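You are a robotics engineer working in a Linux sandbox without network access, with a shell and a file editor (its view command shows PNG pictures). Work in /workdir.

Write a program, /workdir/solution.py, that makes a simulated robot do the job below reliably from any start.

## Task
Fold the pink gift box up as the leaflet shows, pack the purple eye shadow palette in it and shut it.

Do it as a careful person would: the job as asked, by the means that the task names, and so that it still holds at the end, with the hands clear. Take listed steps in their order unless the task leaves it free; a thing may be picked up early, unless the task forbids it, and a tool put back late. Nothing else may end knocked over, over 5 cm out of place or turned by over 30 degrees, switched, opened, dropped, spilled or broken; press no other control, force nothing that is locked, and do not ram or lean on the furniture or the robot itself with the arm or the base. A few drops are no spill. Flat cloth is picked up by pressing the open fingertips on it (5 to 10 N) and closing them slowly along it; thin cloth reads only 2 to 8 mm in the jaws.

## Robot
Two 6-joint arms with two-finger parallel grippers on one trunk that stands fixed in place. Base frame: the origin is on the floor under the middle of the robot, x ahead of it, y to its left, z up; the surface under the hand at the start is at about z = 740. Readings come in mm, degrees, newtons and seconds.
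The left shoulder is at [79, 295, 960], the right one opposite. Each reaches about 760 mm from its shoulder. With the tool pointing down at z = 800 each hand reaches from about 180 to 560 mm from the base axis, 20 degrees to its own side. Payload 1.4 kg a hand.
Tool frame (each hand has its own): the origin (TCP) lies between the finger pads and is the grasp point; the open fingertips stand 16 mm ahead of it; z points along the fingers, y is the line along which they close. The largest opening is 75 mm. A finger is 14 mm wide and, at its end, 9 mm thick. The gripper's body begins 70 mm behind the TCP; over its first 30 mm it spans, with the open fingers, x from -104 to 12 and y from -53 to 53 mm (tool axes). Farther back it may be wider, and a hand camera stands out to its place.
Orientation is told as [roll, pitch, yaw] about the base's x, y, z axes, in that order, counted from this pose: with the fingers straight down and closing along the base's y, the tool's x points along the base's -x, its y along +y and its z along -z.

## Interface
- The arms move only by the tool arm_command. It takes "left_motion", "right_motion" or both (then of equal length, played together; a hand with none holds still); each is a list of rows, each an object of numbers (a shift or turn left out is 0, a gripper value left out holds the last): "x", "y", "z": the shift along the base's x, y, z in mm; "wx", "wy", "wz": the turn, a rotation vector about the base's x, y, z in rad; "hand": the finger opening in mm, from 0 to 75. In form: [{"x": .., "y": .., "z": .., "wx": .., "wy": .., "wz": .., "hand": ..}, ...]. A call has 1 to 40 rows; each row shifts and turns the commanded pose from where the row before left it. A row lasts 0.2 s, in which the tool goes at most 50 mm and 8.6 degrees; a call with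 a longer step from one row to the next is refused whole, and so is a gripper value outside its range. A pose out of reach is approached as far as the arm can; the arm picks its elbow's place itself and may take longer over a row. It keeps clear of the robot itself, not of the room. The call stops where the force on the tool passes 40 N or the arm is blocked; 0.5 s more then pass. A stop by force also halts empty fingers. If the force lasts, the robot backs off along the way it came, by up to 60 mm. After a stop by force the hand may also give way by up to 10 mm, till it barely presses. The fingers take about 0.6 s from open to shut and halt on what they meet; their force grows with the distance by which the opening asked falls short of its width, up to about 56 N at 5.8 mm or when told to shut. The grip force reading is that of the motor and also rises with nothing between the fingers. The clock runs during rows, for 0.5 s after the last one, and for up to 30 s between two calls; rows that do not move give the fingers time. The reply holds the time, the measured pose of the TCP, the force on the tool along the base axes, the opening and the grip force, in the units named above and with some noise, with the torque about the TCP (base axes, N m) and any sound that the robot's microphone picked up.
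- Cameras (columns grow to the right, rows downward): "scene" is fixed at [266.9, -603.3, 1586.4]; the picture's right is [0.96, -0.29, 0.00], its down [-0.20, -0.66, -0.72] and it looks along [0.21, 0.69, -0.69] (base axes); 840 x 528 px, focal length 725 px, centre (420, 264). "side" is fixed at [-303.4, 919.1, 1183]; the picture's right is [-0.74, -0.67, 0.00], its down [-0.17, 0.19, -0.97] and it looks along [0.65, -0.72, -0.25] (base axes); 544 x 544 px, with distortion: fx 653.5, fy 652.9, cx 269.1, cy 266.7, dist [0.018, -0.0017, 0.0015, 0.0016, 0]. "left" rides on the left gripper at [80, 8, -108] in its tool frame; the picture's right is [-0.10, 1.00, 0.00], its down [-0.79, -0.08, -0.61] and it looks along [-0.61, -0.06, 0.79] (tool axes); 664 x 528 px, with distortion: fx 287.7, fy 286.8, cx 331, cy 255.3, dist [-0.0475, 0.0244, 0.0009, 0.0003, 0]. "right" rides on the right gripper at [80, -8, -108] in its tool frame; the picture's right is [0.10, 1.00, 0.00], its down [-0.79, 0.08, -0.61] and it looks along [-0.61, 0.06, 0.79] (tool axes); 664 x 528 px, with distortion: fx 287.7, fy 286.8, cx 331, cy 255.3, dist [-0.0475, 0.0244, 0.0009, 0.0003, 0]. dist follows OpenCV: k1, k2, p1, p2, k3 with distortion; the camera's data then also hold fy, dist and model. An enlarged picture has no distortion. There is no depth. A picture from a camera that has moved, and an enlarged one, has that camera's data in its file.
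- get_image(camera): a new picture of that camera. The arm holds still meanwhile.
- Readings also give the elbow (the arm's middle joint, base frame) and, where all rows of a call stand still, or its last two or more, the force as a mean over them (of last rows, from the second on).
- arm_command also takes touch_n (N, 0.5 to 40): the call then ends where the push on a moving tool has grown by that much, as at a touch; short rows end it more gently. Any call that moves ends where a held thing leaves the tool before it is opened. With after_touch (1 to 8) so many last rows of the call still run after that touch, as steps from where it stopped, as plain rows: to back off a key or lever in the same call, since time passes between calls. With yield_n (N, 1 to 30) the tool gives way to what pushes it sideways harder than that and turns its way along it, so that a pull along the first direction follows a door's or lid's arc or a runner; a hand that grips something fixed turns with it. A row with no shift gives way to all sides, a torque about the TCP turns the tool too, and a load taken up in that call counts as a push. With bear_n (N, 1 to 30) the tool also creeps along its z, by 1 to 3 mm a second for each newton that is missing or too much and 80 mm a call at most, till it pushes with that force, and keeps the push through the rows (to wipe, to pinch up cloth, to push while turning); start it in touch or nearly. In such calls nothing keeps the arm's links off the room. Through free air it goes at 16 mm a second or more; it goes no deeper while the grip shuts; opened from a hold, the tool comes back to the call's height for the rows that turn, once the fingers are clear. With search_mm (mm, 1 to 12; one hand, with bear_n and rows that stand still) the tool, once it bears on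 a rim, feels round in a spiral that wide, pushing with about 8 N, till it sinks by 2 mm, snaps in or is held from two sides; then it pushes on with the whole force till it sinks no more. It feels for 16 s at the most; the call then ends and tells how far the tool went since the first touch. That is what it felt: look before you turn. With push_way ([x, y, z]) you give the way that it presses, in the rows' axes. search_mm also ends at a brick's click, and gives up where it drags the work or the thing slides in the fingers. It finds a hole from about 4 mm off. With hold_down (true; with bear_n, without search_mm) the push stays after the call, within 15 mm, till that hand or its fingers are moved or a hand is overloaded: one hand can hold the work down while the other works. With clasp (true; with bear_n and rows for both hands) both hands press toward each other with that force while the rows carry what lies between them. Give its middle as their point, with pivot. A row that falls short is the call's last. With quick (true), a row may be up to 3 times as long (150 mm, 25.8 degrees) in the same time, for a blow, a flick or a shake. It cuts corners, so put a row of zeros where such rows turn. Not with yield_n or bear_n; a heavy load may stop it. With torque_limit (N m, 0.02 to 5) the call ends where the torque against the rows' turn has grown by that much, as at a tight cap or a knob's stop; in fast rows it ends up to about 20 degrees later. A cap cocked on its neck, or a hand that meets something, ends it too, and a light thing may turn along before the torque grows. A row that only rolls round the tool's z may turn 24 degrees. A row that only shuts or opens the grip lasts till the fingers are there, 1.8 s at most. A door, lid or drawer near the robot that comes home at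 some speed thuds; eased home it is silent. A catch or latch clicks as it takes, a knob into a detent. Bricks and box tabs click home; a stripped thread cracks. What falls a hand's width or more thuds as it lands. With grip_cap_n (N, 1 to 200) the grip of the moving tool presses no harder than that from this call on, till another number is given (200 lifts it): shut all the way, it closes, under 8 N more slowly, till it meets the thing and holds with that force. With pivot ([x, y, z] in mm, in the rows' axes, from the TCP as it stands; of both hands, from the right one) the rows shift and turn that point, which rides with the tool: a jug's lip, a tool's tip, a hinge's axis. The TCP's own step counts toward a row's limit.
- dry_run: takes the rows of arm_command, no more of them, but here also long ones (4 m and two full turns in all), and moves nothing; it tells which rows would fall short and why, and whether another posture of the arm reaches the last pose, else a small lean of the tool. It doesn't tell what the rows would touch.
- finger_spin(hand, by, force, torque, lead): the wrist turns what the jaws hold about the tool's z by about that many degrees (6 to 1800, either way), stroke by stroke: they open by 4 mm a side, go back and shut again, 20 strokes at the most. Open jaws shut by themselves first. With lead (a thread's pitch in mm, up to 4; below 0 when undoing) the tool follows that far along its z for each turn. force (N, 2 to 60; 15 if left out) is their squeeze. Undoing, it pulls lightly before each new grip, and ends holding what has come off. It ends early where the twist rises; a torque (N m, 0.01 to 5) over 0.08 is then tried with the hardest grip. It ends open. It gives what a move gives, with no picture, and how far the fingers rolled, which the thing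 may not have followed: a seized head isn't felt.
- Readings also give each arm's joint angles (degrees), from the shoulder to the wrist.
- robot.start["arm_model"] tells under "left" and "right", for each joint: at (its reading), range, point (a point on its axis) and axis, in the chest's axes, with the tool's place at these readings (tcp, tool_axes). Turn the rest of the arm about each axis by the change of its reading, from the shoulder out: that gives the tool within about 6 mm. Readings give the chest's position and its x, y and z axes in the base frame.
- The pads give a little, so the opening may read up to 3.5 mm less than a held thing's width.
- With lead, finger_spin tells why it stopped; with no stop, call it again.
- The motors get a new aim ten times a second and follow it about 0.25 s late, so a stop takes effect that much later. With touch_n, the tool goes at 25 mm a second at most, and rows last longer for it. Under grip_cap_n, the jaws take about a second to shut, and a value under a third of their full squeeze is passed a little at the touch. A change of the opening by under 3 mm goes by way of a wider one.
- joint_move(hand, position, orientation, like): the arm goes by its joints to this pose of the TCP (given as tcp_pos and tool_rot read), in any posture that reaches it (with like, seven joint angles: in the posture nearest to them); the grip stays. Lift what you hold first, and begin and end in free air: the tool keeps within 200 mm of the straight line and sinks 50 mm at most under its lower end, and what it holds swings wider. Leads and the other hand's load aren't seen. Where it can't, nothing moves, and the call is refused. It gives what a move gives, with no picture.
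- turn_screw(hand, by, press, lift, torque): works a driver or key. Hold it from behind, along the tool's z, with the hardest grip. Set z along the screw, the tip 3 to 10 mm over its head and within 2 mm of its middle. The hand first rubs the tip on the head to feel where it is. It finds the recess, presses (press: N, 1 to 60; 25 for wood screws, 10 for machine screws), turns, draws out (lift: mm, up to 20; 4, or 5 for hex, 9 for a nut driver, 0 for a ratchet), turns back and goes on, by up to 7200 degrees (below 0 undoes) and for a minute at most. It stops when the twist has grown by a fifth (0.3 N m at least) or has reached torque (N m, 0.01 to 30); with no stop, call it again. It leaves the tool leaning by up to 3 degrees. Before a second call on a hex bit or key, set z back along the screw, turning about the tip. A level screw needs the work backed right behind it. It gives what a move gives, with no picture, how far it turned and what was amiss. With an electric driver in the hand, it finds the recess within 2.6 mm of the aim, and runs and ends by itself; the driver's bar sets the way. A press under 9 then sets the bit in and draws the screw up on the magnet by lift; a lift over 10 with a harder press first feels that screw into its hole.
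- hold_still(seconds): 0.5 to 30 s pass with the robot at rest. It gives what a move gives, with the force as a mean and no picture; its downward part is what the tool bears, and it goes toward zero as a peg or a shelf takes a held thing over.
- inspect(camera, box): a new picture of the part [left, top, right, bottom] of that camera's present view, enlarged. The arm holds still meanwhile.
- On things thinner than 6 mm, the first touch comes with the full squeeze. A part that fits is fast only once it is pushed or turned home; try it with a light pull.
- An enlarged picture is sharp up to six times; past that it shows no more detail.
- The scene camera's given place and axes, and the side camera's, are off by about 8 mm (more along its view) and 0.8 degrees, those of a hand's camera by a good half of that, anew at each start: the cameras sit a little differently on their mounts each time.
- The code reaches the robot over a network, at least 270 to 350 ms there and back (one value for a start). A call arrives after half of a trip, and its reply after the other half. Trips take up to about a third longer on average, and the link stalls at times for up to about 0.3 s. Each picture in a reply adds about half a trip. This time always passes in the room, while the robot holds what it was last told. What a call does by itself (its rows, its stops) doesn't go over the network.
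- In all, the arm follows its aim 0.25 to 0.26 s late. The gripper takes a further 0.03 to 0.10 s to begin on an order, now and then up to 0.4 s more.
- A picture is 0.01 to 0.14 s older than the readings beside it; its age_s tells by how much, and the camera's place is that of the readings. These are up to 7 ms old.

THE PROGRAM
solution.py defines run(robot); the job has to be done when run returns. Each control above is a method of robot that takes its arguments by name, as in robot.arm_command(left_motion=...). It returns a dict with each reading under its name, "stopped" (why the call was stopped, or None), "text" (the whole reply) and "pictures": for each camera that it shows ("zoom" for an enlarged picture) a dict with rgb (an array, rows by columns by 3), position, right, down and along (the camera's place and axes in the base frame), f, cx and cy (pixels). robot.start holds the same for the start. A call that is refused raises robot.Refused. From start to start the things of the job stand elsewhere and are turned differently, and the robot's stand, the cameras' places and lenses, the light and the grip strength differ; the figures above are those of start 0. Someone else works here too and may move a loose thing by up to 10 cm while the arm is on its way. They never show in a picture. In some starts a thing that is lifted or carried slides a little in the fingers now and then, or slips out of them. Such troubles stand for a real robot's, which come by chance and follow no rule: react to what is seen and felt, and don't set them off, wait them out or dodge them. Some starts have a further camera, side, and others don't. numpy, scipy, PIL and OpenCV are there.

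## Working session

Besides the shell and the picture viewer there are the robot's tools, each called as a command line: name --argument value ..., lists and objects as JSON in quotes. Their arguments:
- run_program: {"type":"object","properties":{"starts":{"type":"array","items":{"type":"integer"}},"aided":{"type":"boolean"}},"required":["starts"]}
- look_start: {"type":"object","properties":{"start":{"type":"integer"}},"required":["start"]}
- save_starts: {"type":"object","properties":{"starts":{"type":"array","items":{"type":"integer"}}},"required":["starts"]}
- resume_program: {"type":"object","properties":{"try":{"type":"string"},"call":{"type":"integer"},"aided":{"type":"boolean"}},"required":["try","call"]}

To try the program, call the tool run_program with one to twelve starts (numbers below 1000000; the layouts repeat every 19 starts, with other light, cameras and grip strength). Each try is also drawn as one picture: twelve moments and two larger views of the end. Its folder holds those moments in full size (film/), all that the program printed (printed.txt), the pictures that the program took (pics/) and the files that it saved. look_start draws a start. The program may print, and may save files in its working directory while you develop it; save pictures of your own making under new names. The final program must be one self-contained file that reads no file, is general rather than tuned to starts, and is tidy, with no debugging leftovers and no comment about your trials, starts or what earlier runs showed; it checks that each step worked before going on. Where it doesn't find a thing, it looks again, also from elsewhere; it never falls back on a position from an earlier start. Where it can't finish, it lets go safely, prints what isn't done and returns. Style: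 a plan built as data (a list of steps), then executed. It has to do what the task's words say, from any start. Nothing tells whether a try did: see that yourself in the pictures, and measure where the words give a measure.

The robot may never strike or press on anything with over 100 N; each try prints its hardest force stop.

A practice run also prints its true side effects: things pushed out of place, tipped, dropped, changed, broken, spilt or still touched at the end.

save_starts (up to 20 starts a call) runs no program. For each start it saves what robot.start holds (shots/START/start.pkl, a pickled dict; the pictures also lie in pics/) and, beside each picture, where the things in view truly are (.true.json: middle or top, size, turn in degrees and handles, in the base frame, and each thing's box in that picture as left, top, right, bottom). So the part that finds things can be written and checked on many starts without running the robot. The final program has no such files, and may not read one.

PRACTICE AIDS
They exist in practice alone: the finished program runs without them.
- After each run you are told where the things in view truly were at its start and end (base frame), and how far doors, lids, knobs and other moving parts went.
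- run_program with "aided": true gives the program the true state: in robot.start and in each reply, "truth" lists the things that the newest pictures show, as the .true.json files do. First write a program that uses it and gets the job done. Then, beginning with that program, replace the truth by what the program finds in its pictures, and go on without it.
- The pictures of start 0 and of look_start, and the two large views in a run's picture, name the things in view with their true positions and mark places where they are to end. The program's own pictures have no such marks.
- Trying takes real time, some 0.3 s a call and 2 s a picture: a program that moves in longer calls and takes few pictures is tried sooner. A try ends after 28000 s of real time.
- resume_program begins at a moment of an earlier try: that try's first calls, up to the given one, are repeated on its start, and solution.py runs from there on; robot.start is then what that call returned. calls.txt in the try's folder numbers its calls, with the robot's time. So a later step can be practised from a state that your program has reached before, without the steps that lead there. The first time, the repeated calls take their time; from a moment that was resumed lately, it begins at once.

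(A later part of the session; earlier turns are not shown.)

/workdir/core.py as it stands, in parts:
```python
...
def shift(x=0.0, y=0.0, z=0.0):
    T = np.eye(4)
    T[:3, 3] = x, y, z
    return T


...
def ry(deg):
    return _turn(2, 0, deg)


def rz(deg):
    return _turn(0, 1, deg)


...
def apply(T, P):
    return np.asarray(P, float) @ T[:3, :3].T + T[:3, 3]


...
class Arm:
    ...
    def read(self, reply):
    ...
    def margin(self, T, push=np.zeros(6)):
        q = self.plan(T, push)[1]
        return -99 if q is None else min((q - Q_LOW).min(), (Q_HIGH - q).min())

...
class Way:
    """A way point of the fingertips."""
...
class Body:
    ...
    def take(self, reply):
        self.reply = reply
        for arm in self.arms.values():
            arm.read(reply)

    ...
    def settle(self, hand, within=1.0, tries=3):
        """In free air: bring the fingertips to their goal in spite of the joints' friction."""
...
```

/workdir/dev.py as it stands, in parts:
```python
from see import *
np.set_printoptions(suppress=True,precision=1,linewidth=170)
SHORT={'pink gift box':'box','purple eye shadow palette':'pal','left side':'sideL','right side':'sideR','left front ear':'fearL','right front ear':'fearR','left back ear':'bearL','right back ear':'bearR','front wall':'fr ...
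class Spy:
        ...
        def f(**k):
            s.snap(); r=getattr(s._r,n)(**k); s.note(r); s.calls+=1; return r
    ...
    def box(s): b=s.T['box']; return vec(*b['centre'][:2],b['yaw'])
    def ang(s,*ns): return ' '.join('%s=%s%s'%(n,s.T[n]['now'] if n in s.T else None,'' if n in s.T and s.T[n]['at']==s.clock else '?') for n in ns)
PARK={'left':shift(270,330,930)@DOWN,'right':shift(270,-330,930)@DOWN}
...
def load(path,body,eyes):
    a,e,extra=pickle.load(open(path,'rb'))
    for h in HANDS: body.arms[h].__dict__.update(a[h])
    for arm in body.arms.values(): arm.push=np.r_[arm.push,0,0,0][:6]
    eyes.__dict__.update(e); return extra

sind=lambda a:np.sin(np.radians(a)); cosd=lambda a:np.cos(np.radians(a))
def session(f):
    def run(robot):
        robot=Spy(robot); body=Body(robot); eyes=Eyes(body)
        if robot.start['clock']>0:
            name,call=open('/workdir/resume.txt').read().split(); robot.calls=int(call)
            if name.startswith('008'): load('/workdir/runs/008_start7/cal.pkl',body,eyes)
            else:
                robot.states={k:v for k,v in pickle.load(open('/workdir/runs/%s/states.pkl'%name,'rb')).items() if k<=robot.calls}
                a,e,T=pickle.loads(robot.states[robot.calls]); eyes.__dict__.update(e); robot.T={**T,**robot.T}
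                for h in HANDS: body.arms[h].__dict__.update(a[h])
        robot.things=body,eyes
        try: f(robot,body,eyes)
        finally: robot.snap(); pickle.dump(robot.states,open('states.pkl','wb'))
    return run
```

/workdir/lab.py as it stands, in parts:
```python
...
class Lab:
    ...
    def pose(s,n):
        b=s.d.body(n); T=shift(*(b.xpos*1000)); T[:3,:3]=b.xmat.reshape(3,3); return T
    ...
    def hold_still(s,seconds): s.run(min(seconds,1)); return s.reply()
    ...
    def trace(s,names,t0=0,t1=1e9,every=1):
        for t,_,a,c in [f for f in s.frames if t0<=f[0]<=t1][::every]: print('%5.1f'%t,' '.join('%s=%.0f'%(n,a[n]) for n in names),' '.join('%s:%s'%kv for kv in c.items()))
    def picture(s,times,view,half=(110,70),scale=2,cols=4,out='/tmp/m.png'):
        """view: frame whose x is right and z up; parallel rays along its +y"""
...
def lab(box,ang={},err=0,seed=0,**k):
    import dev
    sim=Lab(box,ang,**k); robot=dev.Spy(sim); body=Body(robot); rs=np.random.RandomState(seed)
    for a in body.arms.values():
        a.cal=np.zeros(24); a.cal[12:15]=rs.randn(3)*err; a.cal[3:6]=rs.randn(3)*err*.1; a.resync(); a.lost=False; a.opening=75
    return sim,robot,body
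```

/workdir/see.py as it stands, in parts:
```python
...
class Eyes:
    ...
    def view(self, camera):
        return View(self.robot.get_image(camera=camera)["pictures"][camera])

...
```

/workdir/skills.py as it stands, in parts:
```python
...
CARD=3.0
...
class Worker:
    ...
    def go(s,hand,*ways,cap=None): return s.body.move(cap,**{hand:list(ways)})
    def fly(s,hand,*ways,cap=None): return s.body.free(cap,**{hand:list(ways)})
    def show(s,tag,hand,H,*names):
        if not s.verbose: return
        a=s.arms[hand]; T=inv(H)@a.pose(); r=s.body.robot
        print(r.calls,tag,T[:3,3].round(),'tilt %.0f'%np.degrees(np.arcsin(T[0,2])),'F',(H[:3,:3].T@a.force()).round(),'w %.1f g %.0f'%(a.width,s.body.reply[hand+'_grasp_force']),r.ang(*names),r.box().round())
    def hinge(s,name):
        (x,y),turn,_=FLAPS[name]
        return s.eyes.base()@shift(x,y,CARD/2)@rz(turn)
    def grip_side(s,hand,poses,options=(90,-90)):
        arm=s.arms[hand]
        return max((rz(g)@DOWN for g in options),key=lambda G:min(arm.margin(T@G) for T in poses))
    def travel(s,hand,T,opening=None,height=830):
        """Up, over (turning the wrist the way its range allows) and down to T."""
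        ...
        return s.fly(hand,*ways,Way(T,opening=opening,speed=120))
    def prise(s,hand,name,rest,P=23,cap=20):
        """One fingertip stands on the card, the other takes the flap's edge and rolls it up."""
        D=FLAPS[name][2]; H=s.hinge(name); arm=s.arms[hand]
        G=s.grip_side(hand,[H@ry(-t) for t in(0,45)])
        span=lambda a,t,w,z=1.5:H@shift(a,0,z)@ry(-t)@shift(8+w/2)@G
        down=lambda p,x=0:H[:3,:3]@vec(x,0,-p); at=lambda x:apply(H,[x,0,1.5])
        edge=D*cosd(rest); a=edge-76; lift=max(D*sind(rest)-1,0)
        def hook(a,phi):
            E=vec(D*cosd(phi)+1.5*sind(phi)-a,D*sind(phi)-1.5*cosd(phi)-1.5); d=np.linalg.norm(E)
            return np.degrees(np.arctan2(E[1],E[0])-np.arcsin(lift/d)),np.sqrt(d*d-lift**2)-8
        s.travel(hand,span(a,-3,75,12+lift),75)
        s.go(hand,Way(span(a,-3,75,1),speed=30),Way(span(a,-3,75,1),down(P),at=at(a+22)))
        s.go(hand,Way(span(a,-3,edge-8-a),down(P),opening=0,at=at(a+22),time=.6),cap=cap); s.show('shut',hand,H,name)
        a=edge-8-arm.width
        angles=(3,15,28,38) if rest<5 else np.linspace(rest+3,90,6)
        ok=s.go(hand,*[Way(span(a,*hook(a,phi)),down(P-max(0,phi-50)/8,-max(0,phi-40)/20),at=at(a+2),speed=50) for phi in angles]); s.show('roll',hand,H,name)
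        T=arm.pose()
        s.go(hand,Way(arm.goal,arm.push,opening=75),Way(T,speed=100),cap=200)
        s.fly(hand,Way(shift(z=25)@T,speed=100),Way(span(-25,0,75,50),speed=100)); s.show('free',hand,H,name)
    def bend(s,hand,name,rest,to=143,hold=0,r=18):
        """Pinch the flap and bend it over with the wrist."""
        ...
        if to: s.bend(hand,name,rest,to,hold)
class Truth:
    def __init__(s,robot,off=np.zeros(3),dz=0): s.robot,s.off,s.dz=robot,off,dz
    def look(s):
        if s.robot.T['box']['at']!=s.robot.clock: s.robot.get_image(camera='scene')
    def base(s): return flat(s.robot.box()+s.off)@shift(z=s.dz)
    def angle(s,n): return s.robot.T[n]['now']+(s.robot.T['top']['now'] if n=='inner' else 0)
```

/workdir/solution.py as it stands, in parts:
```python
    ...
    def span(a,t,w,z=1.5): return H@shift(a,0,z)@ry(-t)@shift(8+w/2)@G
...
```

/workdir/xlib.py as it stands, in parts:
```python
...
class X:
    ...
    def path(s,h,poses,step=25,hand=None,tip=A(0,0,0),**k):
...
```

View /tmp/m.png

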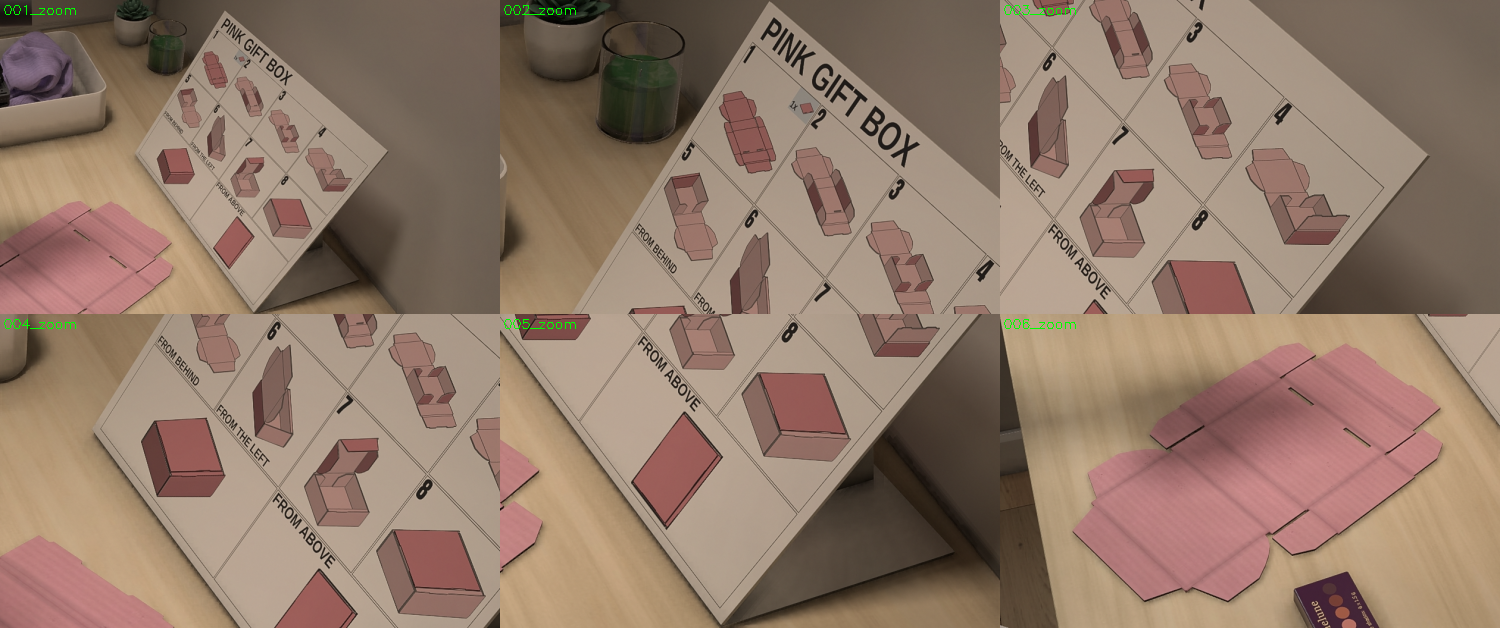

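```bash
cd /workdir && cat > /tmp/t1.py <<'E'
import sys; sys.path.insert(0,'/workdir')
from lab import *; from dev import *; from skills import *
sim,robot,body=lab((410,90,30),{'sideR':11}); w=Worker(body,Truth(robot)); H=w.hinge('sideR')
w.prise('left','sideR',11); t=[f[0] for f in sim.frames if any('pad-sideR' in k for k in f[3])]; sim.trace(['sideR'],t[0]-.5,t[-1]+.5)
sim.picture(np.linspace(t[0],t[-1]+.2,8),H,half=(70,45),scale=3)
E
time python3 /tmp/t1.py
```

```text
3 shut [12. -1.  0.] tilt -2 F [  1.  -1. -23.] w 65.5 g 13 sideR=11.3 [412.  91.  30.]
4 roll [-14.  -0.   7.] tilt 41 F [ -4.   1. -12.] w 0.0 g 0 sideR=17.3 [397.  85.  29.]
6 free [22.  1. 49.] tilt 0 F [-0. -0.  0.] w 75.0 g 0 sideR=17.3 [386.  78.  27.]
  6.4 sideR=11 front-table:2.2 back-table:1.7 sideL-table:0.6 lAtip-table:14.4 base-lBtip:9.4
  6.6 sideR=11 front-table:4.5 back-table:6.0 sideL-table:0.9 base-lBtip:16.1
  6.8 sideR=11 front-table:4.3 back-table:3.4 sideL-table:1.1 lAtip-table:5.2 base-lBtip:16.8 lApad-sideR:8.9
  7.0 sideR=11 front-table:4.5 back-table:4.4 sideL-table:1.1 lAtip-table:1.1 base-lBtip:20.1 lApad-sideR:12.4
  7.4 sideR=11 front-table:4.2 back-table:4.9 sideL-table:1.1 base-lBtip:21.0 lApad-sideR:13.0
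  7.6 sideR=14 front-table:4.1 back-table:4.8 sideL-table:1.1 base-lBtip:20.2 lApad-sideR:12.5
  7.8 sideR=20 front-table:4.1 back-table:4.5 sideL-table:1.5 base-lBtip:19.9 lApad-sideR:13.3
  8.0 sideR=25 front-table:4.0 back-table:4.4 sideL-table:1.5 base-lBtip:19.4 lApad-sideR:13.3
  8.2 sideR=30 front-table:4.0 back-table:4.3 sideL-table:1.5 base-lBtip:18.9 lApad-sideR:13.3
  8.4 sideR=34 front-table:3.9 back-table:4.3 sideL-table:1.4 base-lBtip:18.1 lApad-sideR:13.2
  8.6 sideR=38 front-table:3.7 back-table:4.2 sideL-table:1.2 base-lBtip:16.9 lApad-sideR:13.1
  8.8 sideR=42 front-table:3.5 back-table:4.2 sideL-table:1.0 base-lBtip:15.7 lApad-sideR:13.1
  9.0 sideR=41 fearL-table:0.5 bearL-table:0.7 lApad-sideR:5.0
  9.2 sideR=31 front-table:3.0 back-table:3.9 base-lBtip:12.4 lApad-sideR:13.0
  9.4 sideR=17 front-table:3.3 back-table:4.5 base-lBtip:17.6
  9.6 sideR=17 front-table:2.9 back-table:4.0 base-lBtip:16.3
real	0m8.185s
user	0m8.172s
sys	0m0.200s
```

View /tmp/m.png

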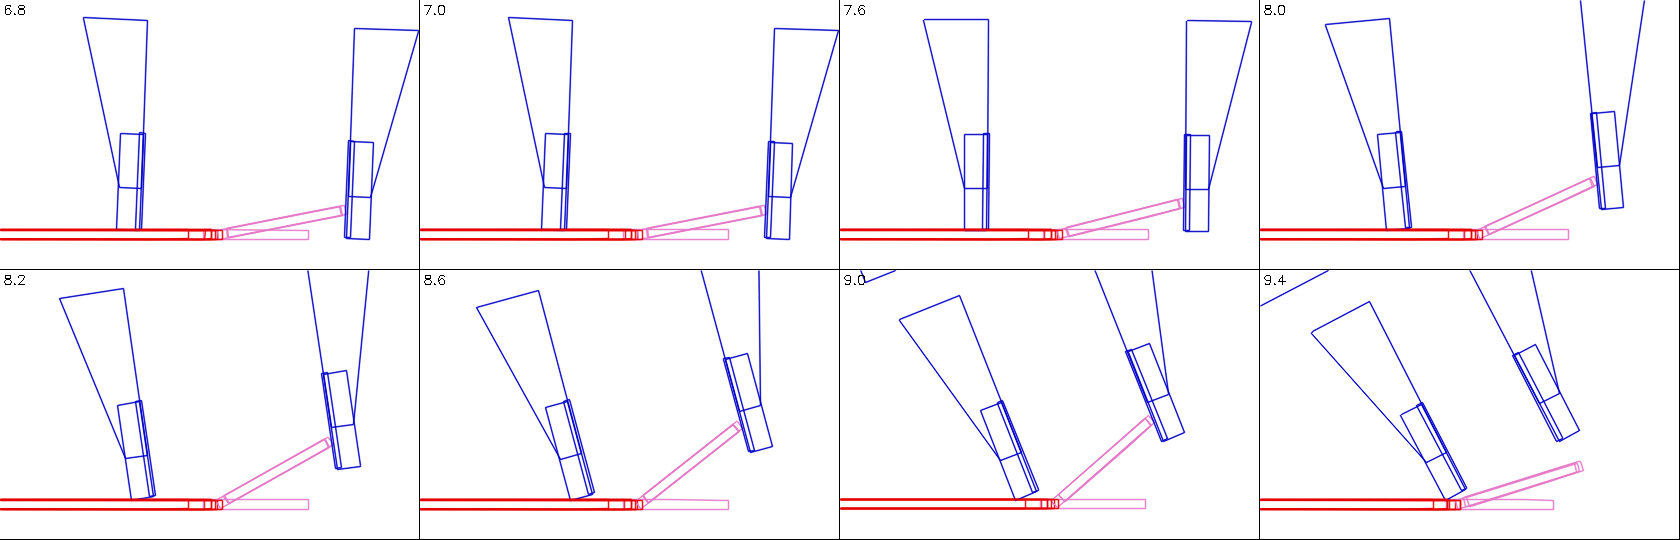

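```bash
cd /workdir && python3 - <<'E'
s=open('skills.py').read()
s=s.replace("def prise(s,hand,name,rest,P=23,cap=20):","def prise(s,hand,name,rest,P=22,cap=15,fx=3,top=90,speed=50):")
s=s.replace("np.linspace(rest+3,90,6)","np.linspace(rest+3,top,6)").replace("down(P-max(0,phi-50)/8,-max(0,phi-40)/20),at=at(a+2),speed=50)","down(P-max(0,phi-50)/10,-fx),at=at(a+2),speed=speed)")
s=s.replace("s.go(hand,Way(span(a,-3,edge-8-a),down(P),opening=0,at=at(a+22),time=.6),cap=cap)","s.go(hand,Way(span(a,-3,edge-8-a),down(P,-fx),opening=0,at=at(a+22),time=.6),cap=cap)")
open('skills.py','w').write(s)
E
cat > /tmp/t1.py <<'E'
import sys; sys.path.insert(0,'/workdir')
from lab import *; from dev import *; from skills import *
from multiprocessing import Pool
def one(k):
    rest,mu,cap,fx=k
    sim,robot,body=lab((410,90,30),{'sideR':rest},mu=mu,mup=mu); w=Worker(body,Truth(robot)); w.verbose=0
    w.prise('left','sideR',rest,cap=cap,fx=fx); return k,sim.peak[1].round(),robot.box().round()
for r in Pool(2).map(one,[(r,mu,cap,fx) for r in(0,11) for mu in(.55,.7) for cap in(12,16,20) for fx in(0,3)]): print(*r)
E
time python3 /tmp/t1.py
```

```text
   NOTE 5 ['left lag 98']
   NOTE 5 ['left lag 100']
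   NOTE 5 ['left lag 100']
   NOTE 5 ['left lag 102']
   NOTE 5 ['left lag 97']
   NOTE 5 ['left lag 96']
   NOTE 4 ['left lag 96']
   NOTE 5 ['left lag 96']
(0, 0.55, 12, 0) 37.0 [412.  91.  30.]
(0, 0.55, 12, 3) 37.0 [412.  91.  30.]
(0, 0.55, 16, 0) 34.0 [411.  90.  30.]
(0, 0.55, 16, 3) 36.0 [411.  91.  30.]
(0, 0.55, 20, 0) 27.0 [403.  87.  29.]
(0, 0.55, 20, 3) 31.0 [409.  90.  30.]
(0, 0.7, 12, 0) 37.0 [412.  91.  30.]
(0, 0.7, 12, 3) 37.0 [412.  91.  30.]
(0, 0.7, 16, 0) 37.0 [412.  91.  30.]
(0, 0.7, 16, 3) 37.0 [412.  91.  30.]
(0, 0.7, 20, 0) 33.0 [410.  90.  30.]
(0, 0.7, 20, 3) 36.0 [411.  90.  30.]
(11, 0.55, 12, 0) 66.0 [401.  85.  29.]
(11, 0.55, 12, 3) 79.0 [397.  84.  29.]
(11, 0.55, 16, 0) 50.0 [397.  83.  29.]
(11, 0.55, 16, 3) 53.0 [397.  83.  29.]
(11, 0.55, 20, 0) 63.0 [395.  81.  30.]
(11, 0.55, 20, 3) 41.0 [378.  71.  28.]
(11, 0.7, 12, 0) 78.0 [400.  85.  29.]
(11, 0.7, 12, 3) 89.0 [389.  80.  28.]
(11, 0.7, 16, 0) 57.0 [399.  83.  29.]
(11, 0.7, 16, 3) 63.0 [397.  83.  28.]
(11, 0.7, 20, 0) 44.0 [396.  81.  28.]
(11, 0.7, 20, 3) 46.0 [392.  80.  28.]
real	1m46.723s
user	3m22.445s
sys	0m0.417s
```

```bash
cd /workdir && python3 - <<'E'
s=open('dev.py').read()
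s=s.replace("from see import *","from see import *\nfrom skills import *")
s=s.replace("    for arm in body.arms.values(): arm.push=np.r_[arm.push,0,0,0][:6]","    for arm in body.arms.values(): arm.push=np.r_[arm.push,0,0,0][:6]; arm.lost=False")
s=s.replace("        try: f(robot,body,eyes)\n","        try: f(robot,body,eyes)\n        except Trouble as e: print('TROUBLE',e)\n")
open('dev.py','w').write(s)
E
cat > solution.py <<'E'
import sys; sys.path.insert(0,'/workdir')
from dev import *
@session
def run(robot,body,eyes):
  eyes.view('scene'); eyes.off=eyes.box-robot.box(); print(eyes.off); tr=Truth(robot,eyes.off,-3.5); w=Worker(body,tr)
  for name,caps,hold in (('sideL',(18,12,12,12),25),('sideR',(15,15,15,15),0)):
    for cap in caps:
      rest=tr.angle(name)
      if rest>30: break
      w.prise('left',name,rest,cap=cap); tr.look()
    else: return
    w.bend('left',name,rest,143,hold); tr.look()
E
cat resume.txt
```

```text
008_start7 35
```

resume_program --try "008_start7" --call 35 --aided true

```text
start 7: the program ran to its end; ended at 180 s after 38 calls; force stops 0; side effects: none; picture: runs/018_start7/film.png
truly, at the start (base frame, mm): pink gift box middle [373.0, 186.0, 741.0], turned -96.0 degrees; purple eye shadow palette middle [352.0, -36.0, 749.0], turned 166.0 degrees; pink gift box inside top [374.0, 186.0, 743.0], turned -96.0 degrees; pink gift box right front ear middle [283.0, 97.0, 741.0], turned to -0.0 degrees (shut 90.0, open 0.0); pink gift box right side middle [363.0, 88.0, 741.0], turned to -0.0 degrees (shut 90.0, open 0.0); pink gift box left front ear middle [303.0, 292.0, 741.0], turned to -0.0 degrees (shut 90.0, open 0.0); pink gift box front wall middle [295.0, 194.0, 741.0], turned to -0.0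 degrees (shut 90.0, open 0.0); pink gift box wall top middle [270.0, 197.0, 741.0], turned to -0.0 degrees (shut 90.0, open 0.0); pink gift box left side middle [383.0, 284.0, 741.0], turned to -0.0 degrees (shut 90.0, open 0.0); pink gift box inner wall middle [246.0, 199.0, 741.0], turned to 0.0 degrees (shut 90.0, open 0.0); pink gift box right back ear middle [440.0, 81.0, 741.0], turned to 0.0 degrees (shut 90.0, open 0.0); pink gift box left back ear middle [460.0, 275.0, 741.0], turned to 0.0 degrees (shut 90.0, open 0.0); pink gift box back wall middle [451.0, 178.0, 741.0], turned to -0.0 degrees (shut 90.0, open 0.0); pink gift box right lid wing middle [517.0, 83.0, 741.0], turned to 0.0 degrees (shut 90.0, open 0.0); pink gift box left lid wing middle [535.0, 257.0, 741.0], turned to 0.0 degrees (shut 90.0, open 0.0); folded lilac t-shirt middle [369.0, -284.0, 769.0], turned -89.0 degrees
truly, at the end (base frame, mm): pink gift box middle [372.0, 188.0, 741.0], turned -97.0 degrees; purple eye shadow palette middle [352.0, -36.0, 749.0], turned 166.0 degrees; pink gift box inside top [373.0, 188.0, 743.0], turned -97.0 degrees; pink gift box right side middle [362.0, 106.0, 762.0], turned to 73.2 degrees (shut 90.0, open 0.0); pink gift box right back ear middle [439.0, 97.0, 762.0], turned to -1.0 degrees (shut 90.0, open 0.0); pink gift box right front ear middle [282.0, 115.0, 762.0], turned to -1.0 degrees (shut 90.0, open 0.0); pink gift box front wall middle [294.0, 197.0, 742.0], turned to 0.1 degrees (shut 90.0, open 0.0); pink gift box back wall middle [450.0, 179.0, 742.0], turned to 0.1 degrees (shut 90.0, open 0.0); pink gift box wall top middle [269.0, 200.0, 742.0], turned to 0.0 degrees (shut 90.0, open 0.0); pink gift box right lid wing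 middle [514.0, 83.0, 742.0], turned to 0.1 degrees (shut 90.0, open 0.0); pink gift box inner wall middle [245.0, 203.0, 742.0], turned to -0.0 degrees (shut 90.0, open 0.0); pink gift box left side middle [381.0, 267.0, 763.0], turned to 82.2 degrees (shut 90.0, open 0.0); pink gift box lid middle [522.0, 170.0, 742.0], turned to -0.0 degrees (shut 90.0, open 0.0); pink gift box left back ear middle [458.0, 258.0, 763.0], turned to -1.0 degrees (shut 90.0, open 0.0); pink gift box left front ear middle [301.0, 277.0, 763.0], turned to -1.0 degrees (shut 90.0, open 0.0); folded lilac t-shirt middle [369.0, -284.0, 769.0], turned -89.0 degrees
truly, parts that move: pink gift box right front ear turns from 90 (shut) to 0 (open) degrees: -0 at the start, -6.7 to 0.3 on the way, -1 at the end; pink gift box right side turns from 90 (shut) to 0 (open) degrees: -0 at the start, -0 to 141 on the way, 73.2 at the end; pink gift box left front ear turns from 90 (shut) to 0 (open) degrees: -0 at the start, -12.9 to -0 on the way, -1 at the end; pink gift box front wall turns from 90 (shut) to 0 (open) degrees: -0 at the start, -0 to 0.1 on the way, 0.1 at the end; pink gift box wall top turns from 90 (shut) to 0 (open) degrees: -0 at the start, -0 to -0 on the way, 0 at the end; pink gift box left side turns from 90 (shut) to 0 (open) degrees: -0 at the start, -0 to 142.5 on the way, 82.2 at the end; pink gift box inner wall turns from 90 (shut) to 0 (open) degrees: 0 at the start, 0 to 0 on the way, -0 at the end; pink gift box right back ear turns from 90 (shut) to 0 (open) degrees: 0 at the start, -6.8 to 0.1 on the way, -1 at the end
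[-5.6  6.7  1.1]
39 shut [11.  1. -0.] tilt -2 F [ -2.  -1. -25.] w 65.3 g 5 sideL=0.1 [373. 189. -96.]
40 roll [0. 1. 9.] tilt 18 F [ -1.  -1. -19.] w 42.8 g 0 sideL=7.6 [373. 189. -96.]
42 free [19. -1. 51.] tilt 0 F [0. 0. 1.] w 75.2 g 0 sideL=7.7 [373. 187. -96.]
45 shut [10.  2. -0.] tilt -2 F [ -2.  -1. -23.] w 66.4 g 8 sideL=7.5 [373. 190. -96.]
46 roll [-13.   2.  18.] tilt 45 F [ -3.  -1. -16.] w 25.1 g 0 sideL=120.4 [373. 190. -96.]
48 free [20.  1. 49.] tilt 0 F [ 0. -0.  1.] w 74.9 g 0 sideL=65.1 [372. 188. -96.]
51 pinch [-1.  1. 19.] tilt -8 F [ 0. -0. -2.] w 2.1 g 50 sideL=82.5 [372. 186. -96.]
52 bent [-16.   0.  12.] tilt 52 F [ 1. -1. -5.] w 2.2 g 51 sideL=141.5 [372. 185. -96.]
53 held [-16.   0.  12.] tilt 53 F [ 1. -1. -6.] w 2.1 g 51 sideL=142.5 [372. 186. -96.]
55 free [10.  2. 61.] tilt -10 F [ 0. -0.  2.] w 39.9 g 0 sideL=82.3 [372. 186. -97.]
58 shut [11. -1. -0.] tilt -2 F [ -1.   1. -22.] w 67.1 g 13 sideR=0.1 [371. 183. -97.]
59 roll [ 6.  0. 12.] tilt 19 F [ -2.   1. -16.] w 56.9 g 0 sideR=9.3 [371. 183. -97.]
61 free [20. -2. 51.] tilt -0 F [ 0.  0. -0.] w 75.1 g 0 sideR=9.3 [372. 184. -97.]
64 shut [10.  2. -1.] tilt -2 F [ -1.   1. -21.] w 66.9 g 13 sideR=9.4 [371. 182. -96.]
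65 roll [-9.  2. 21.] tilt 44 F [ -4.   1. -15.] w 39.4 g 0 sideR=99.0 [371. 182. -97.]
67 free [20. -0. 48.] tilt -0 F [-0. -0.  1.] w 75.1 g 0 sideR=55.1 [372. 183. -97.]
70 pinch [-0. -2. 20.] tilt -18 F [ 0. -0. -2.] w 2.1 g 51 sideR=71.6 [372. 189. -97.]
71 bent [-17.  -2.  13.] tilt 52 F [ 2.  1. -5.] w 2.1 g 51 sideR=140.8 [371. 188. -97.]
73 free [ 8. -0. 60.] tilt -11 F [ 1. -0.  2.] w 39.9 g 0 sideR=73.2 [372. 188. -97.]
```

```bash
cd /workdir
python3 - <<'E'
s=open('skills.py').read()
s=s.replace("class Truth:",'''    def ear(s,hand,name,P=15,hold=0):
        """One fingertip stands on the base, the other swings the ear in."""
        sx,sy=(1 if name[-1]=='R' else -1),(1 if name[0]=='b' else -1); arm=s.arms[hand]
        A=s.eyes.base()@shift(sx*(76.5-16),sy*(53.2-42),CARD)@rz(90*sy)
        frame=lambda yaw:A@rz(yaw*sx*sy)
        G=s.grip_side(hand,[frame(y) for y in(-31,34)])
        span=lambda yaw,w,z=0:frame(yaw)@shift(-8,0,z)@ry(-4)@shift(8+w/2)@G
        foot=lambda yaw:apply(frame(yaw),[-8,0,0]); press=lambda yaw,w,p=P,**k:Way(span(yaw,w),(0,0,-p),at=foot(yaw),opening=w,**k)
        s.travel(hand,span(-31,75,58),75); s.body.settle(hand,2)
        s.go(hand,Way(span(-31,75,0),speed=50),press(-31,75),cap=200); s.show('down',hand,A,name)
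        s.go(hand,*[press(y,w,speed=70) for y,w in((-15,75),(0,75),(15,68),(26,54),(31,40))],press(33,22,time=.6),press(34,10,time=.6)); s.show('bent',hand,A,name,'side'+name[-1])
        if hold: s.body.take(s.body.robot.hold_still(seconds=hold))
        s.go(hand,press(31,40,time=.4),press(20,66,p=P*.6,speed=100),press(15,72,p=0,speed=100))
        s.fly(hand,Way(span(15,72,62),speed=100)); s.show('free',hand,A,name,'side'+name[-1])
class Truth:''')
open('skills.py','w').write(s)
E
cat > /tmp/t1.py <<'E'
import sys; sys.path.insert(0,'/workdir')
from lab import *; from dev import *; from skills import *
sim,robot,body=lab((410,90,30),{'sideR':78,'sideL':78},mu=.7,mup=.7); w=Worker(body,Truth(robot))
for n in ('fearL','bearR'):
    t0=robot.clock; w.ear('left',n)
    t=[f[0] for f in sim.frames if f[0]>t0 and any(n in k for k in f[3])]; sim.trace([n,'side'+n[-1]],t[0]-.5,t[-1]+.5,2)
E
time python3 /tmp/t1.py; tail -3 runs/018_start7/calls.txt | cut -c1-200
```

```text
3 down [ 33. -22.   4.] tilt 4 F [  2.  -1. -15.] w 74.9 g 0 fearL=3.4 [410.  90.  30.]
4 bent [4. 8. 1.] tilt 3 F [  1.  -0. -16.] w 10.9 g 8 fearL=145.5 sideL=74.7 [410.  90.  30.]
6 free [36. 10. 67.] tilt 4 F [-0. -0.  1.] w 72.0 g 0 fearL=76.3 sideL=78.0 [409.  90.  30.]
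  5.0 fearL=2 sideL=79 
  5.4 fearL=3 sideL=80 front-table:1.3 back-table:1.8 base-lAtip:4.6 fearL-lBwedge:0.6
  5.8 fearL=3 sideL=80 front-table:2.4 back-table:3.5 base-lAtip:8.9 fearL-lBwedge:0.9
  6.2 fearL=3 sideL=80 front-table:3.7 back-table:5.6 base-lAtip:14.1 fearL-lBwedge:1.0
  6.8 fearL=7 sideL=82 front-table:6.7 back-table:2.9 base-lAtip:14.6
  7.2 fearL=17 sideL=86 front-table:3.8 back-table:5.2 base-lAtip:12.9 fearL-lBwedge:2.3
  7.6 fearL=28 sideL=88 front-table:3.3 back-table:5.4 base-lAtip:12.9 fearL-lBwedge:1.6
  8.0 fearL=39 sideL=89 front-table:3.3 back-table:6.2 base-lAtip:14.0 fearL-lBwedge:1.6
  8.4 fearL=50 sideL=88 front-table:6.8 back-table:2.8 base-lAtip:13.1 fearL-lBwedge:1.6
  8.8 fearL=62 sideL=87 front-table:3.8 back-table:6.9 base-lAtip:14.3 fearL-lBwedge:3.3
  9.2 fearL=78 sideL=84 front-table:6.7 back-table:3.2 base-lAtip:13.8 fearL-lBwedge:1.8
  9.6 fearL=90 sideL=79 front-table:3.1 back-table:7.2 base-lAtip:15.2 fearL-lBwedge:2.0
 10.0 fearL=107 sideL=77 front-table:3.1 back-table:7.3 base-lAtip:15.3 fearL-lBwedge:2.5
 10.4 fearL=121 sideL=77 front-table:3.2 back-table:7.2 base-lAtip:15.5 fearL-lBpad:3.5
 10.8 fearL=136 sideL=76 front-table:3.3 back-table:7.1 base-lAtip:15.5 fearL-lBpad:5.2
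 11.2 fearL=146 sideL=75 front-table:3.4 back-table:6.8 base-lAtip:17.5 fearL-lApad:3.1 fearL-lBpad:10.3
 11.8 fearL=113 sideL=75 front-table:2.5 back-table:6.6 base-lAtip:14.3 fearL-lBpad:1.6
 12.2 fearL=96 sideL=77 front-table:3.1 back-table:5.8 base-lAtip:12.8 fearL-lBpad:1.3
 12.6 fearL=76 sideL=78 front-table:2.2 back-table:4.0 base-lAtip:9.4
9 down [ 33. -19.   3.] tilt 4 F [  2.  -1. -16.] w 74.9 g 0 bearR=-0.0 [409.  90.  30.]
10 bent [ 3. 13.  1.] tilt 3 F [  1.  -1. -15.] w 10.4 g 4 bearR=139.2 sideR=73.8 [410.  91.  30.]
12 free [34.  8. 66.] tilt 4 F [ 0. -0.  1.] w 72.0 g 0 bearR=72.7 sideR=78.0 [412.  91.  30.]
 21.4 bearR=-0 sideR=78 front-table:3.5 back-table:3.3 base-lBtip:15.5
 21.8 bearR=5 sideR=81 front-table:3.2 back-table:3.3 base-lBtip:14.6 bearR-lAwedge:0.6
 22.2 bearR=21 sideR=82 front-table:2.8 back-table:3.7 base-lBtip:13.3 lBwedge-sideR:1.6 bearR-lAwedge:1.7
 22.6 bearR=36 sideR=82 front-table:2.9 back-table:3.4 base-lBtip:13.3 lBwedge-sideR:1.6 bearR-lAwedge:1.8
 23.0 bearR=47 sideR=82 front-table:3.0 back-table:3.4 base-lBtip:13.4 lBwedge-sideR:1.8 bearR-lApad:1.9
 23.4 bearR=60 sideR=80 front-table:3.0 back-table:3.3 base-lBtip:13.0 lBwedge-sideR:2.1 bearR-lApad:2.0
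 23.8 bearR=69 sideR=79 front-table:2.9 back-table:3.8 base-lBtip:12.6 lBwedge-sideR:1.8 bearR-lApad:2.9
 24.2 bearR=82 sideR=78 front-table:3.4 back-table:3.3 base-lBtip:15.1 bearR-lApad:2.9
 24.6 bearR=98 sideR=78 front-table:3.1 back-table:2.9 base-lBtip:13.7 bearR-lApad:2.4
 25.0 bearR=113 sideR=78 front-table:3.4 back-table:3.2 base-lBtip:15.0 bearR-lApad:3.0
 25.4 bearR=128 sideR=77 front-table:3.4 back-table:3.2 base-lBtip:15.1 bearR-lApad:4.4
 25.8 bearR=136 sideR=75 front-table:3.7 back-table:3.1 base-lBtip:14.7 bearR-lAwedge:1.9 bearR-lApad:3.2
 26.4 bearR=139 sideR=74 front-table:3.0 back-table:3.4 base-lBtip:14.4 bearR-lApad:4.3
 26.8 bearR=102 sideR=77 front-table:2.8 back-table:3.5 base-lBtip:14.3 bearR-lApad:2.5
 27.2 bearR=78 sideR=78 front-table:2.2 back-table:2.6 base-lBtip:11.0 bearR-lApad:1.2
 27.6 bearR=73 sideR=78 front-table:1.3 back-table:1.5 base-lBtip:6.6
71 175.1 s arm_command
72 178.8 s arm_command
73 180.3 s arm_command
real	0m16.887s
user	0m16.061s
sys	0m0.327s
```

```bash
cd /workdir && echo "018_start7 73" > resume.txt && cat > solution.py <<'E'
import sys; sys.path.insert(0,'/workdir')
from dev import *
@session
def run(robot,body,eyes):
  tr=Truth(robot,eyes.off,-3.5); w=Worker(body,tr); eyes.view('scene'); eyes.view('side')
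  for name,hold in (('fearL',0),('fearR',5),('bearL',15),('bearR',30)):
    w.ear('left',name,hold=hold); eyes.view('left')
  w.travel('left',PARK['left']); eyes.view('scene'); eyes.view('side'); print(robot.ang('sideL','sideR','fearL','fearR','bearL','bearR'))
E
```

```text
(no output)
```

resume_program --try "018_start7" --call 73 --aided true

```text
start 7: the program ran to its end; ended at 311 s after 34 calls; force stops 0; side effects: none; picture: runs/019_start7/film.png
truly, at the start (base frame, mm): pink gift box middle [373.0, 186.0, 741.0], turned -96.0 degrees; purple eye shadow palette middle [352.0, -36.0, 749.0], turned 166.0 degrees; pink gift box inside top [374.0, 186.0, 743.0], turned -96.0 degrees; pink gift box right front ear middle [283.0, 97.0, 741.0], turned to -0.0 degrees (shut 90.0, open 0.0); pink gift box right side middle [363.0, 88.0, 741.0], turned to -0.0 degrees (shut 90.0, open 0.0); pink gift box left front ear middle [303.0, 292.0, 741.0], turned to -0.0 degrees (shut 90.0, open 0.0); pink gift box front wall middle [295.0, 194.0, 741.0], turned to -0.0 degrees (shut 90.0, open 0.0); pink gift box wall top middle [270.0, 197.0, 741.0], turned to -0.0 degrees (shut 90.0, open 0.0); pink gift box left side middle [383.0, 284.0, 741.0], turned to -0.0 degrees (shut 90.0, open 0.0); pink gift box inner wall middle [246.0, 199.0, 741.0], turned to 0.0 degrees (shut 90.0, open 0.0); pink gift box right back ear middle [440.0, 81.0, 741.0], turned to 0.0 degrees (shut 90.0, open 0.0); pink gift box left back ear middle [460.0, 275.0, 741.0], turned to 0.0 degrees (shut 90.0, open 0.0); pink gift box back wall middle [451.0, 178.0, 741.0], turned to -0.0 degrees (shut 90.0, open 0.0); pink gift box right lid wing middle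 [517.0, 83.0, 741.0], turned to 0.0 degrees (shut 90.0, open 0.0); pink gift box left lid wing middle [535.0, 257.0, 741.0], turned to 0.0 degrees (shut 90.0, open 0.0); folded lilac t-shirt middle [369.0, -284.0, 769.0], turned -89.0 degrees
truly, at the end (base frame, mm): pink gift box middle [470.0, 369.0, 741.0], turned -28.0 degrees; purple eye shadow palette middle [352.0, -36.0, 749.0], turned 166.0 degrees; pink gift box inside top [471.0, 370.0, 743.0], turned -28.0 degrees; pink gift box left front ear middle [349.0, 342.0, 755.0], turned to 1.0 degrees (shut 90.0, open 0.0); folded lilac t-shirt middle [369.0, -284.0, 769.0], turned -89.0 degrees; folded lilac t-shirt middle [386.0, -279.0, 749.0], turned -91.0 degrees; pink gift box left side middle [387.0, 413.0, 754.0], turned to 36.4 degrees (shut 90.0, open 0.0); pink gift box inner wall middle [409.0, 256.0, 742.0], turned to -0.0 degrees (shut 90.0, open 0.0); pink gift box wall top middle [421.0, 278.0, 742.0], turned to 0.1 degrees (shut 90.0, open 0.0); pink gift box front wall middle [433.0, 300.0, 742.0], turned to 0.3 degrees (shut 90.0, open 0.0); pink gift box left back ear middle [424.0, 481.0, 754.0], turned to -1.3 degrees (shut 90.0, open 0.0); pink gift box right front ear middle [508.0, 270.0, 772.0], turned to 55.5 degrees (shut 90.0, open 0.0); pink gift box back wall middle [507.0, 437.0, 742.0], turned to 0.1 degrees (shut 90.0, open 0.0); pink gift box right side middle [552.0, 324.0, 754.0], turned to 36.8 degrees (shut 90.0, open 0.0); pink gift box left lid wing middle [466.0, 545.0, 742.0], turned to 1.3 degrees (shut 90.0, open 0.0); pink gift box right back ear middle [589.0, 392.0, 754.0], turned to -1.3 degrees (shut 90.0, open 0.0)
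truly, parts that move: pink gift box right front ear turns from 90 (shut) to 0 (open) degrees: -0 at the start, -6.4 to 99.6 on the way, 55.5 at the end; pink gift box right side turns from 90 (shut) to 0 (open) degrees: -0 at the start, -0 to 141.3 on the way, 36.8 at the end; pink gift box left front ear turns from 90 (shut) to 0 (open) degrees: -0 at the start, -13.2 to 4.4 on the way, 1 at the end; pink gift box front wall turns from 90 (shut) to 0 (open) degrees: -0 at the start, -0 to 2.3 on the way, 0.3 at the end; pink gift box wall top turns from 90 (shut) to 0 (open) degrees: -0 at the start, -0 to 0.2 on the way, 0.1 at the end; pink gift box left side turns from 90 (shut) to 0 (open) degrees: -0 at the start, -0 to 142.7 on the way, 36.4 at the end; pink gift box inner wall turns from 90 (shut) to 0 (open) degrees: 0 at the start, 0 to 0 on the way, -0 at the end; pink gift box right back ear turns from 90 (shut) to 0 (open) degrees: 0 at the start, -6.5 to 0.3 on the way, -1.3 at the end
77 down [ 34. -30.   6.] tilt 4 F [  2.   1. -16.] w 75.0 g 2 fearL=-1.4 [380. 186. -92.]
78 bent [35.  5. 14.] tilt 10 F [ -1.  -1. -25.] w 18.0 g 40 fearL=4.4 sideL=38.8 [425. 317.  14.]
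80 free [35.  8. 66.] tilt 4 F [-0.  0.  1.] w 72.2 g 0 fearL=1.3 sideL=42.4 [436. 318.  14.]
83 down [34. 28.  3.] tilt 4 F [  2.   2. -13.] w 74.8 g 0 fearR=16.3 [436. 321.  11.]
84 bent [30. -2.  1.] tilt 8 F [ -3.   1. -15.] w 10.6 g 6 fearR=99.6 sideR=28.5 [467. 372. -30.]
87 free [ 37. -11.  65.] tilt 4 F [-0.  0.  1.] w 72.0 g 0 fearR=56.2 sideR=49.6 [468. 375. -30.]
92 down [35. 23.  4.] tilt 4 F [  3.   0. -16.] w 75.1 g 0 bearL=-0.7 [469. 371. -32.]
93 bent [ 10. -10.   0.] tilt 5 F [ -0.  -1. -13.] w 10.0 g 0 bearL=-1.5 sideL=36.1 [473. 374. -32.]
96 free [34. -9. 66.] tilt 4 F [-0.  0.  1.] w 72.1 g 0 bearL=-1.4 sideL=36.1 [469. 371. -31.]
99 down [ 38. -29.   3.] tilt 5 F [  2.  -2. -13.] w 74.9 g 0 bearR=-0.8 [469. 368. -29.]
100 bent [17.  1.  1.] tilt 6 F [ -1.  -1. -15.] w 9.3 g 0 bearR=-1.4 sideR=31.0 [470. 372. -27.]
103 free [35.  9. 65.] tilt 4 F [-0. -0.  1.] w 72.0 g 0 bearR=-1.3 sideR=36.8 [470. 369. -28.]
sideL=36.4 sideR=36.8 fearL=1.0 fearR=55.5 bearL=-1.3 bearR=-1.3
```

View /workdir/runs/019_start7/film.png

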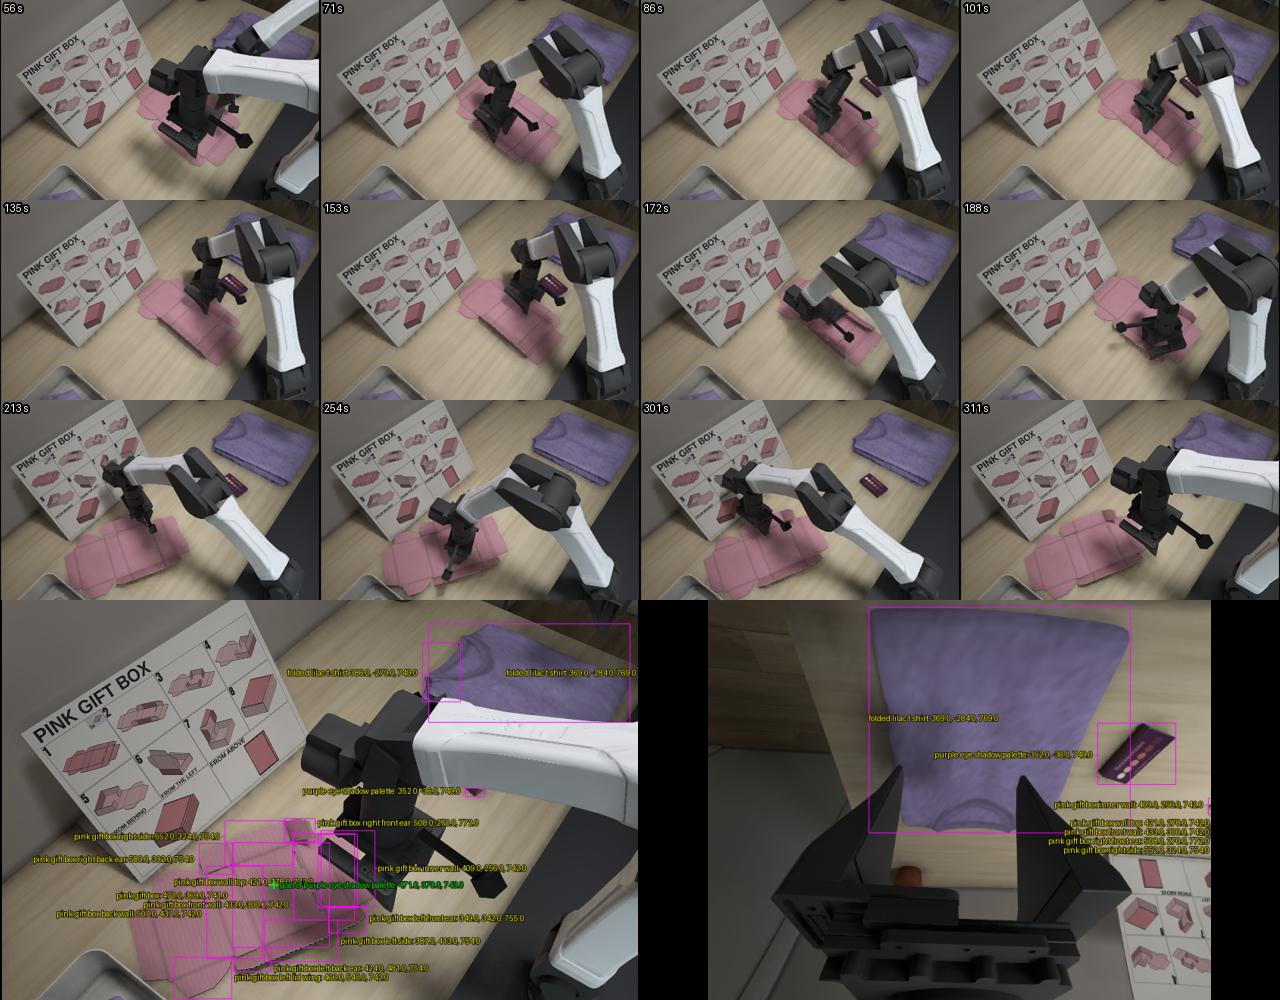

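```bash
cd /workdir && ls runs/019_start7/film runs/019_start7/pics | head -60
```

```text
runs/019_start7/film:
00_56s.png
01_71s.png
02_86s.png
03_101s.png
04_135s.png
05_153s.png
06_172s.png
07_188s.png
08_213s.png
09_254s.png
10_301s.png
11_311s.png

runs/019_start7/pics:
098_scene.json
098_scene.png
099_side.json
099_side.png
106_left.json
106_left.png
115_left.json
115_left.png
126_left.json
126_left.png
135_left.json
135_left.png
137_scene.json
137_scene.png
138_side.json
138_side.png
```

```bash
cd /workdir && cat > solution.py <<'E'
import sys; sys.path.insert(0,'/workdir')
from dev import *
@session
def run(robot,body,eyes):
  tr=Truth(robot,eyes.off,-3.5); w=Worker(body,tr); L=body.arms['left']
  w.travel('left',PARK['left']); eyes.view('scene')
  for label,g,op in (('-x',180,0),('+x',0,0),('y',90,0),('diag',135,0),('-x open',180,60)):
    res=[]
    for name,depths in (('sideL',(5,15,25)),('sideR',(10,32,40))):
      def edge():
        a=tr.angle(name); return w.hinge(name)@shift(43*cosd(a)+1.5*sind(a),30*(1 if name=='sideR' else -1),43*sind(a))
      if name=='sideR' and label=='-x open': continue
      E=edge(); G=rz(g+180)@DOWN
      if L.margin(E@G)<4:
        if label=='y': G=rz(g)@DOWN
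        elif label=='diag': G=rz(225+180)@DOWN
      if L.margin(E@G)<4: res.append('no'); continue
      w.travel('left',E@shift(50,0,20)@G,op)
      for h in depths:
        E=edge(); x=2 if h<16 or label in('+x','y') else 10
        w.go('left',Way(E@shift(55,0,-h)@G,opening=op,speed=100),Way(E@shift(x+20,0,-h)@G),Way(E@shift(x,0,-h)@G,speed=15))
        T=inv(edge())@L.pose(); res.append('h%.0f:%.0f(%.0f)'%(-T[2,3],T[0,3],(inv(E)@edge())[0,3]))
        w.go('left',Way(E@shift(55,0,-h)@G,speed=100))
    print(label,(G[:3,0]).round(),res,robot.ang('sideL','sideR'),robot.box())
E
```

```text
(no output)
```

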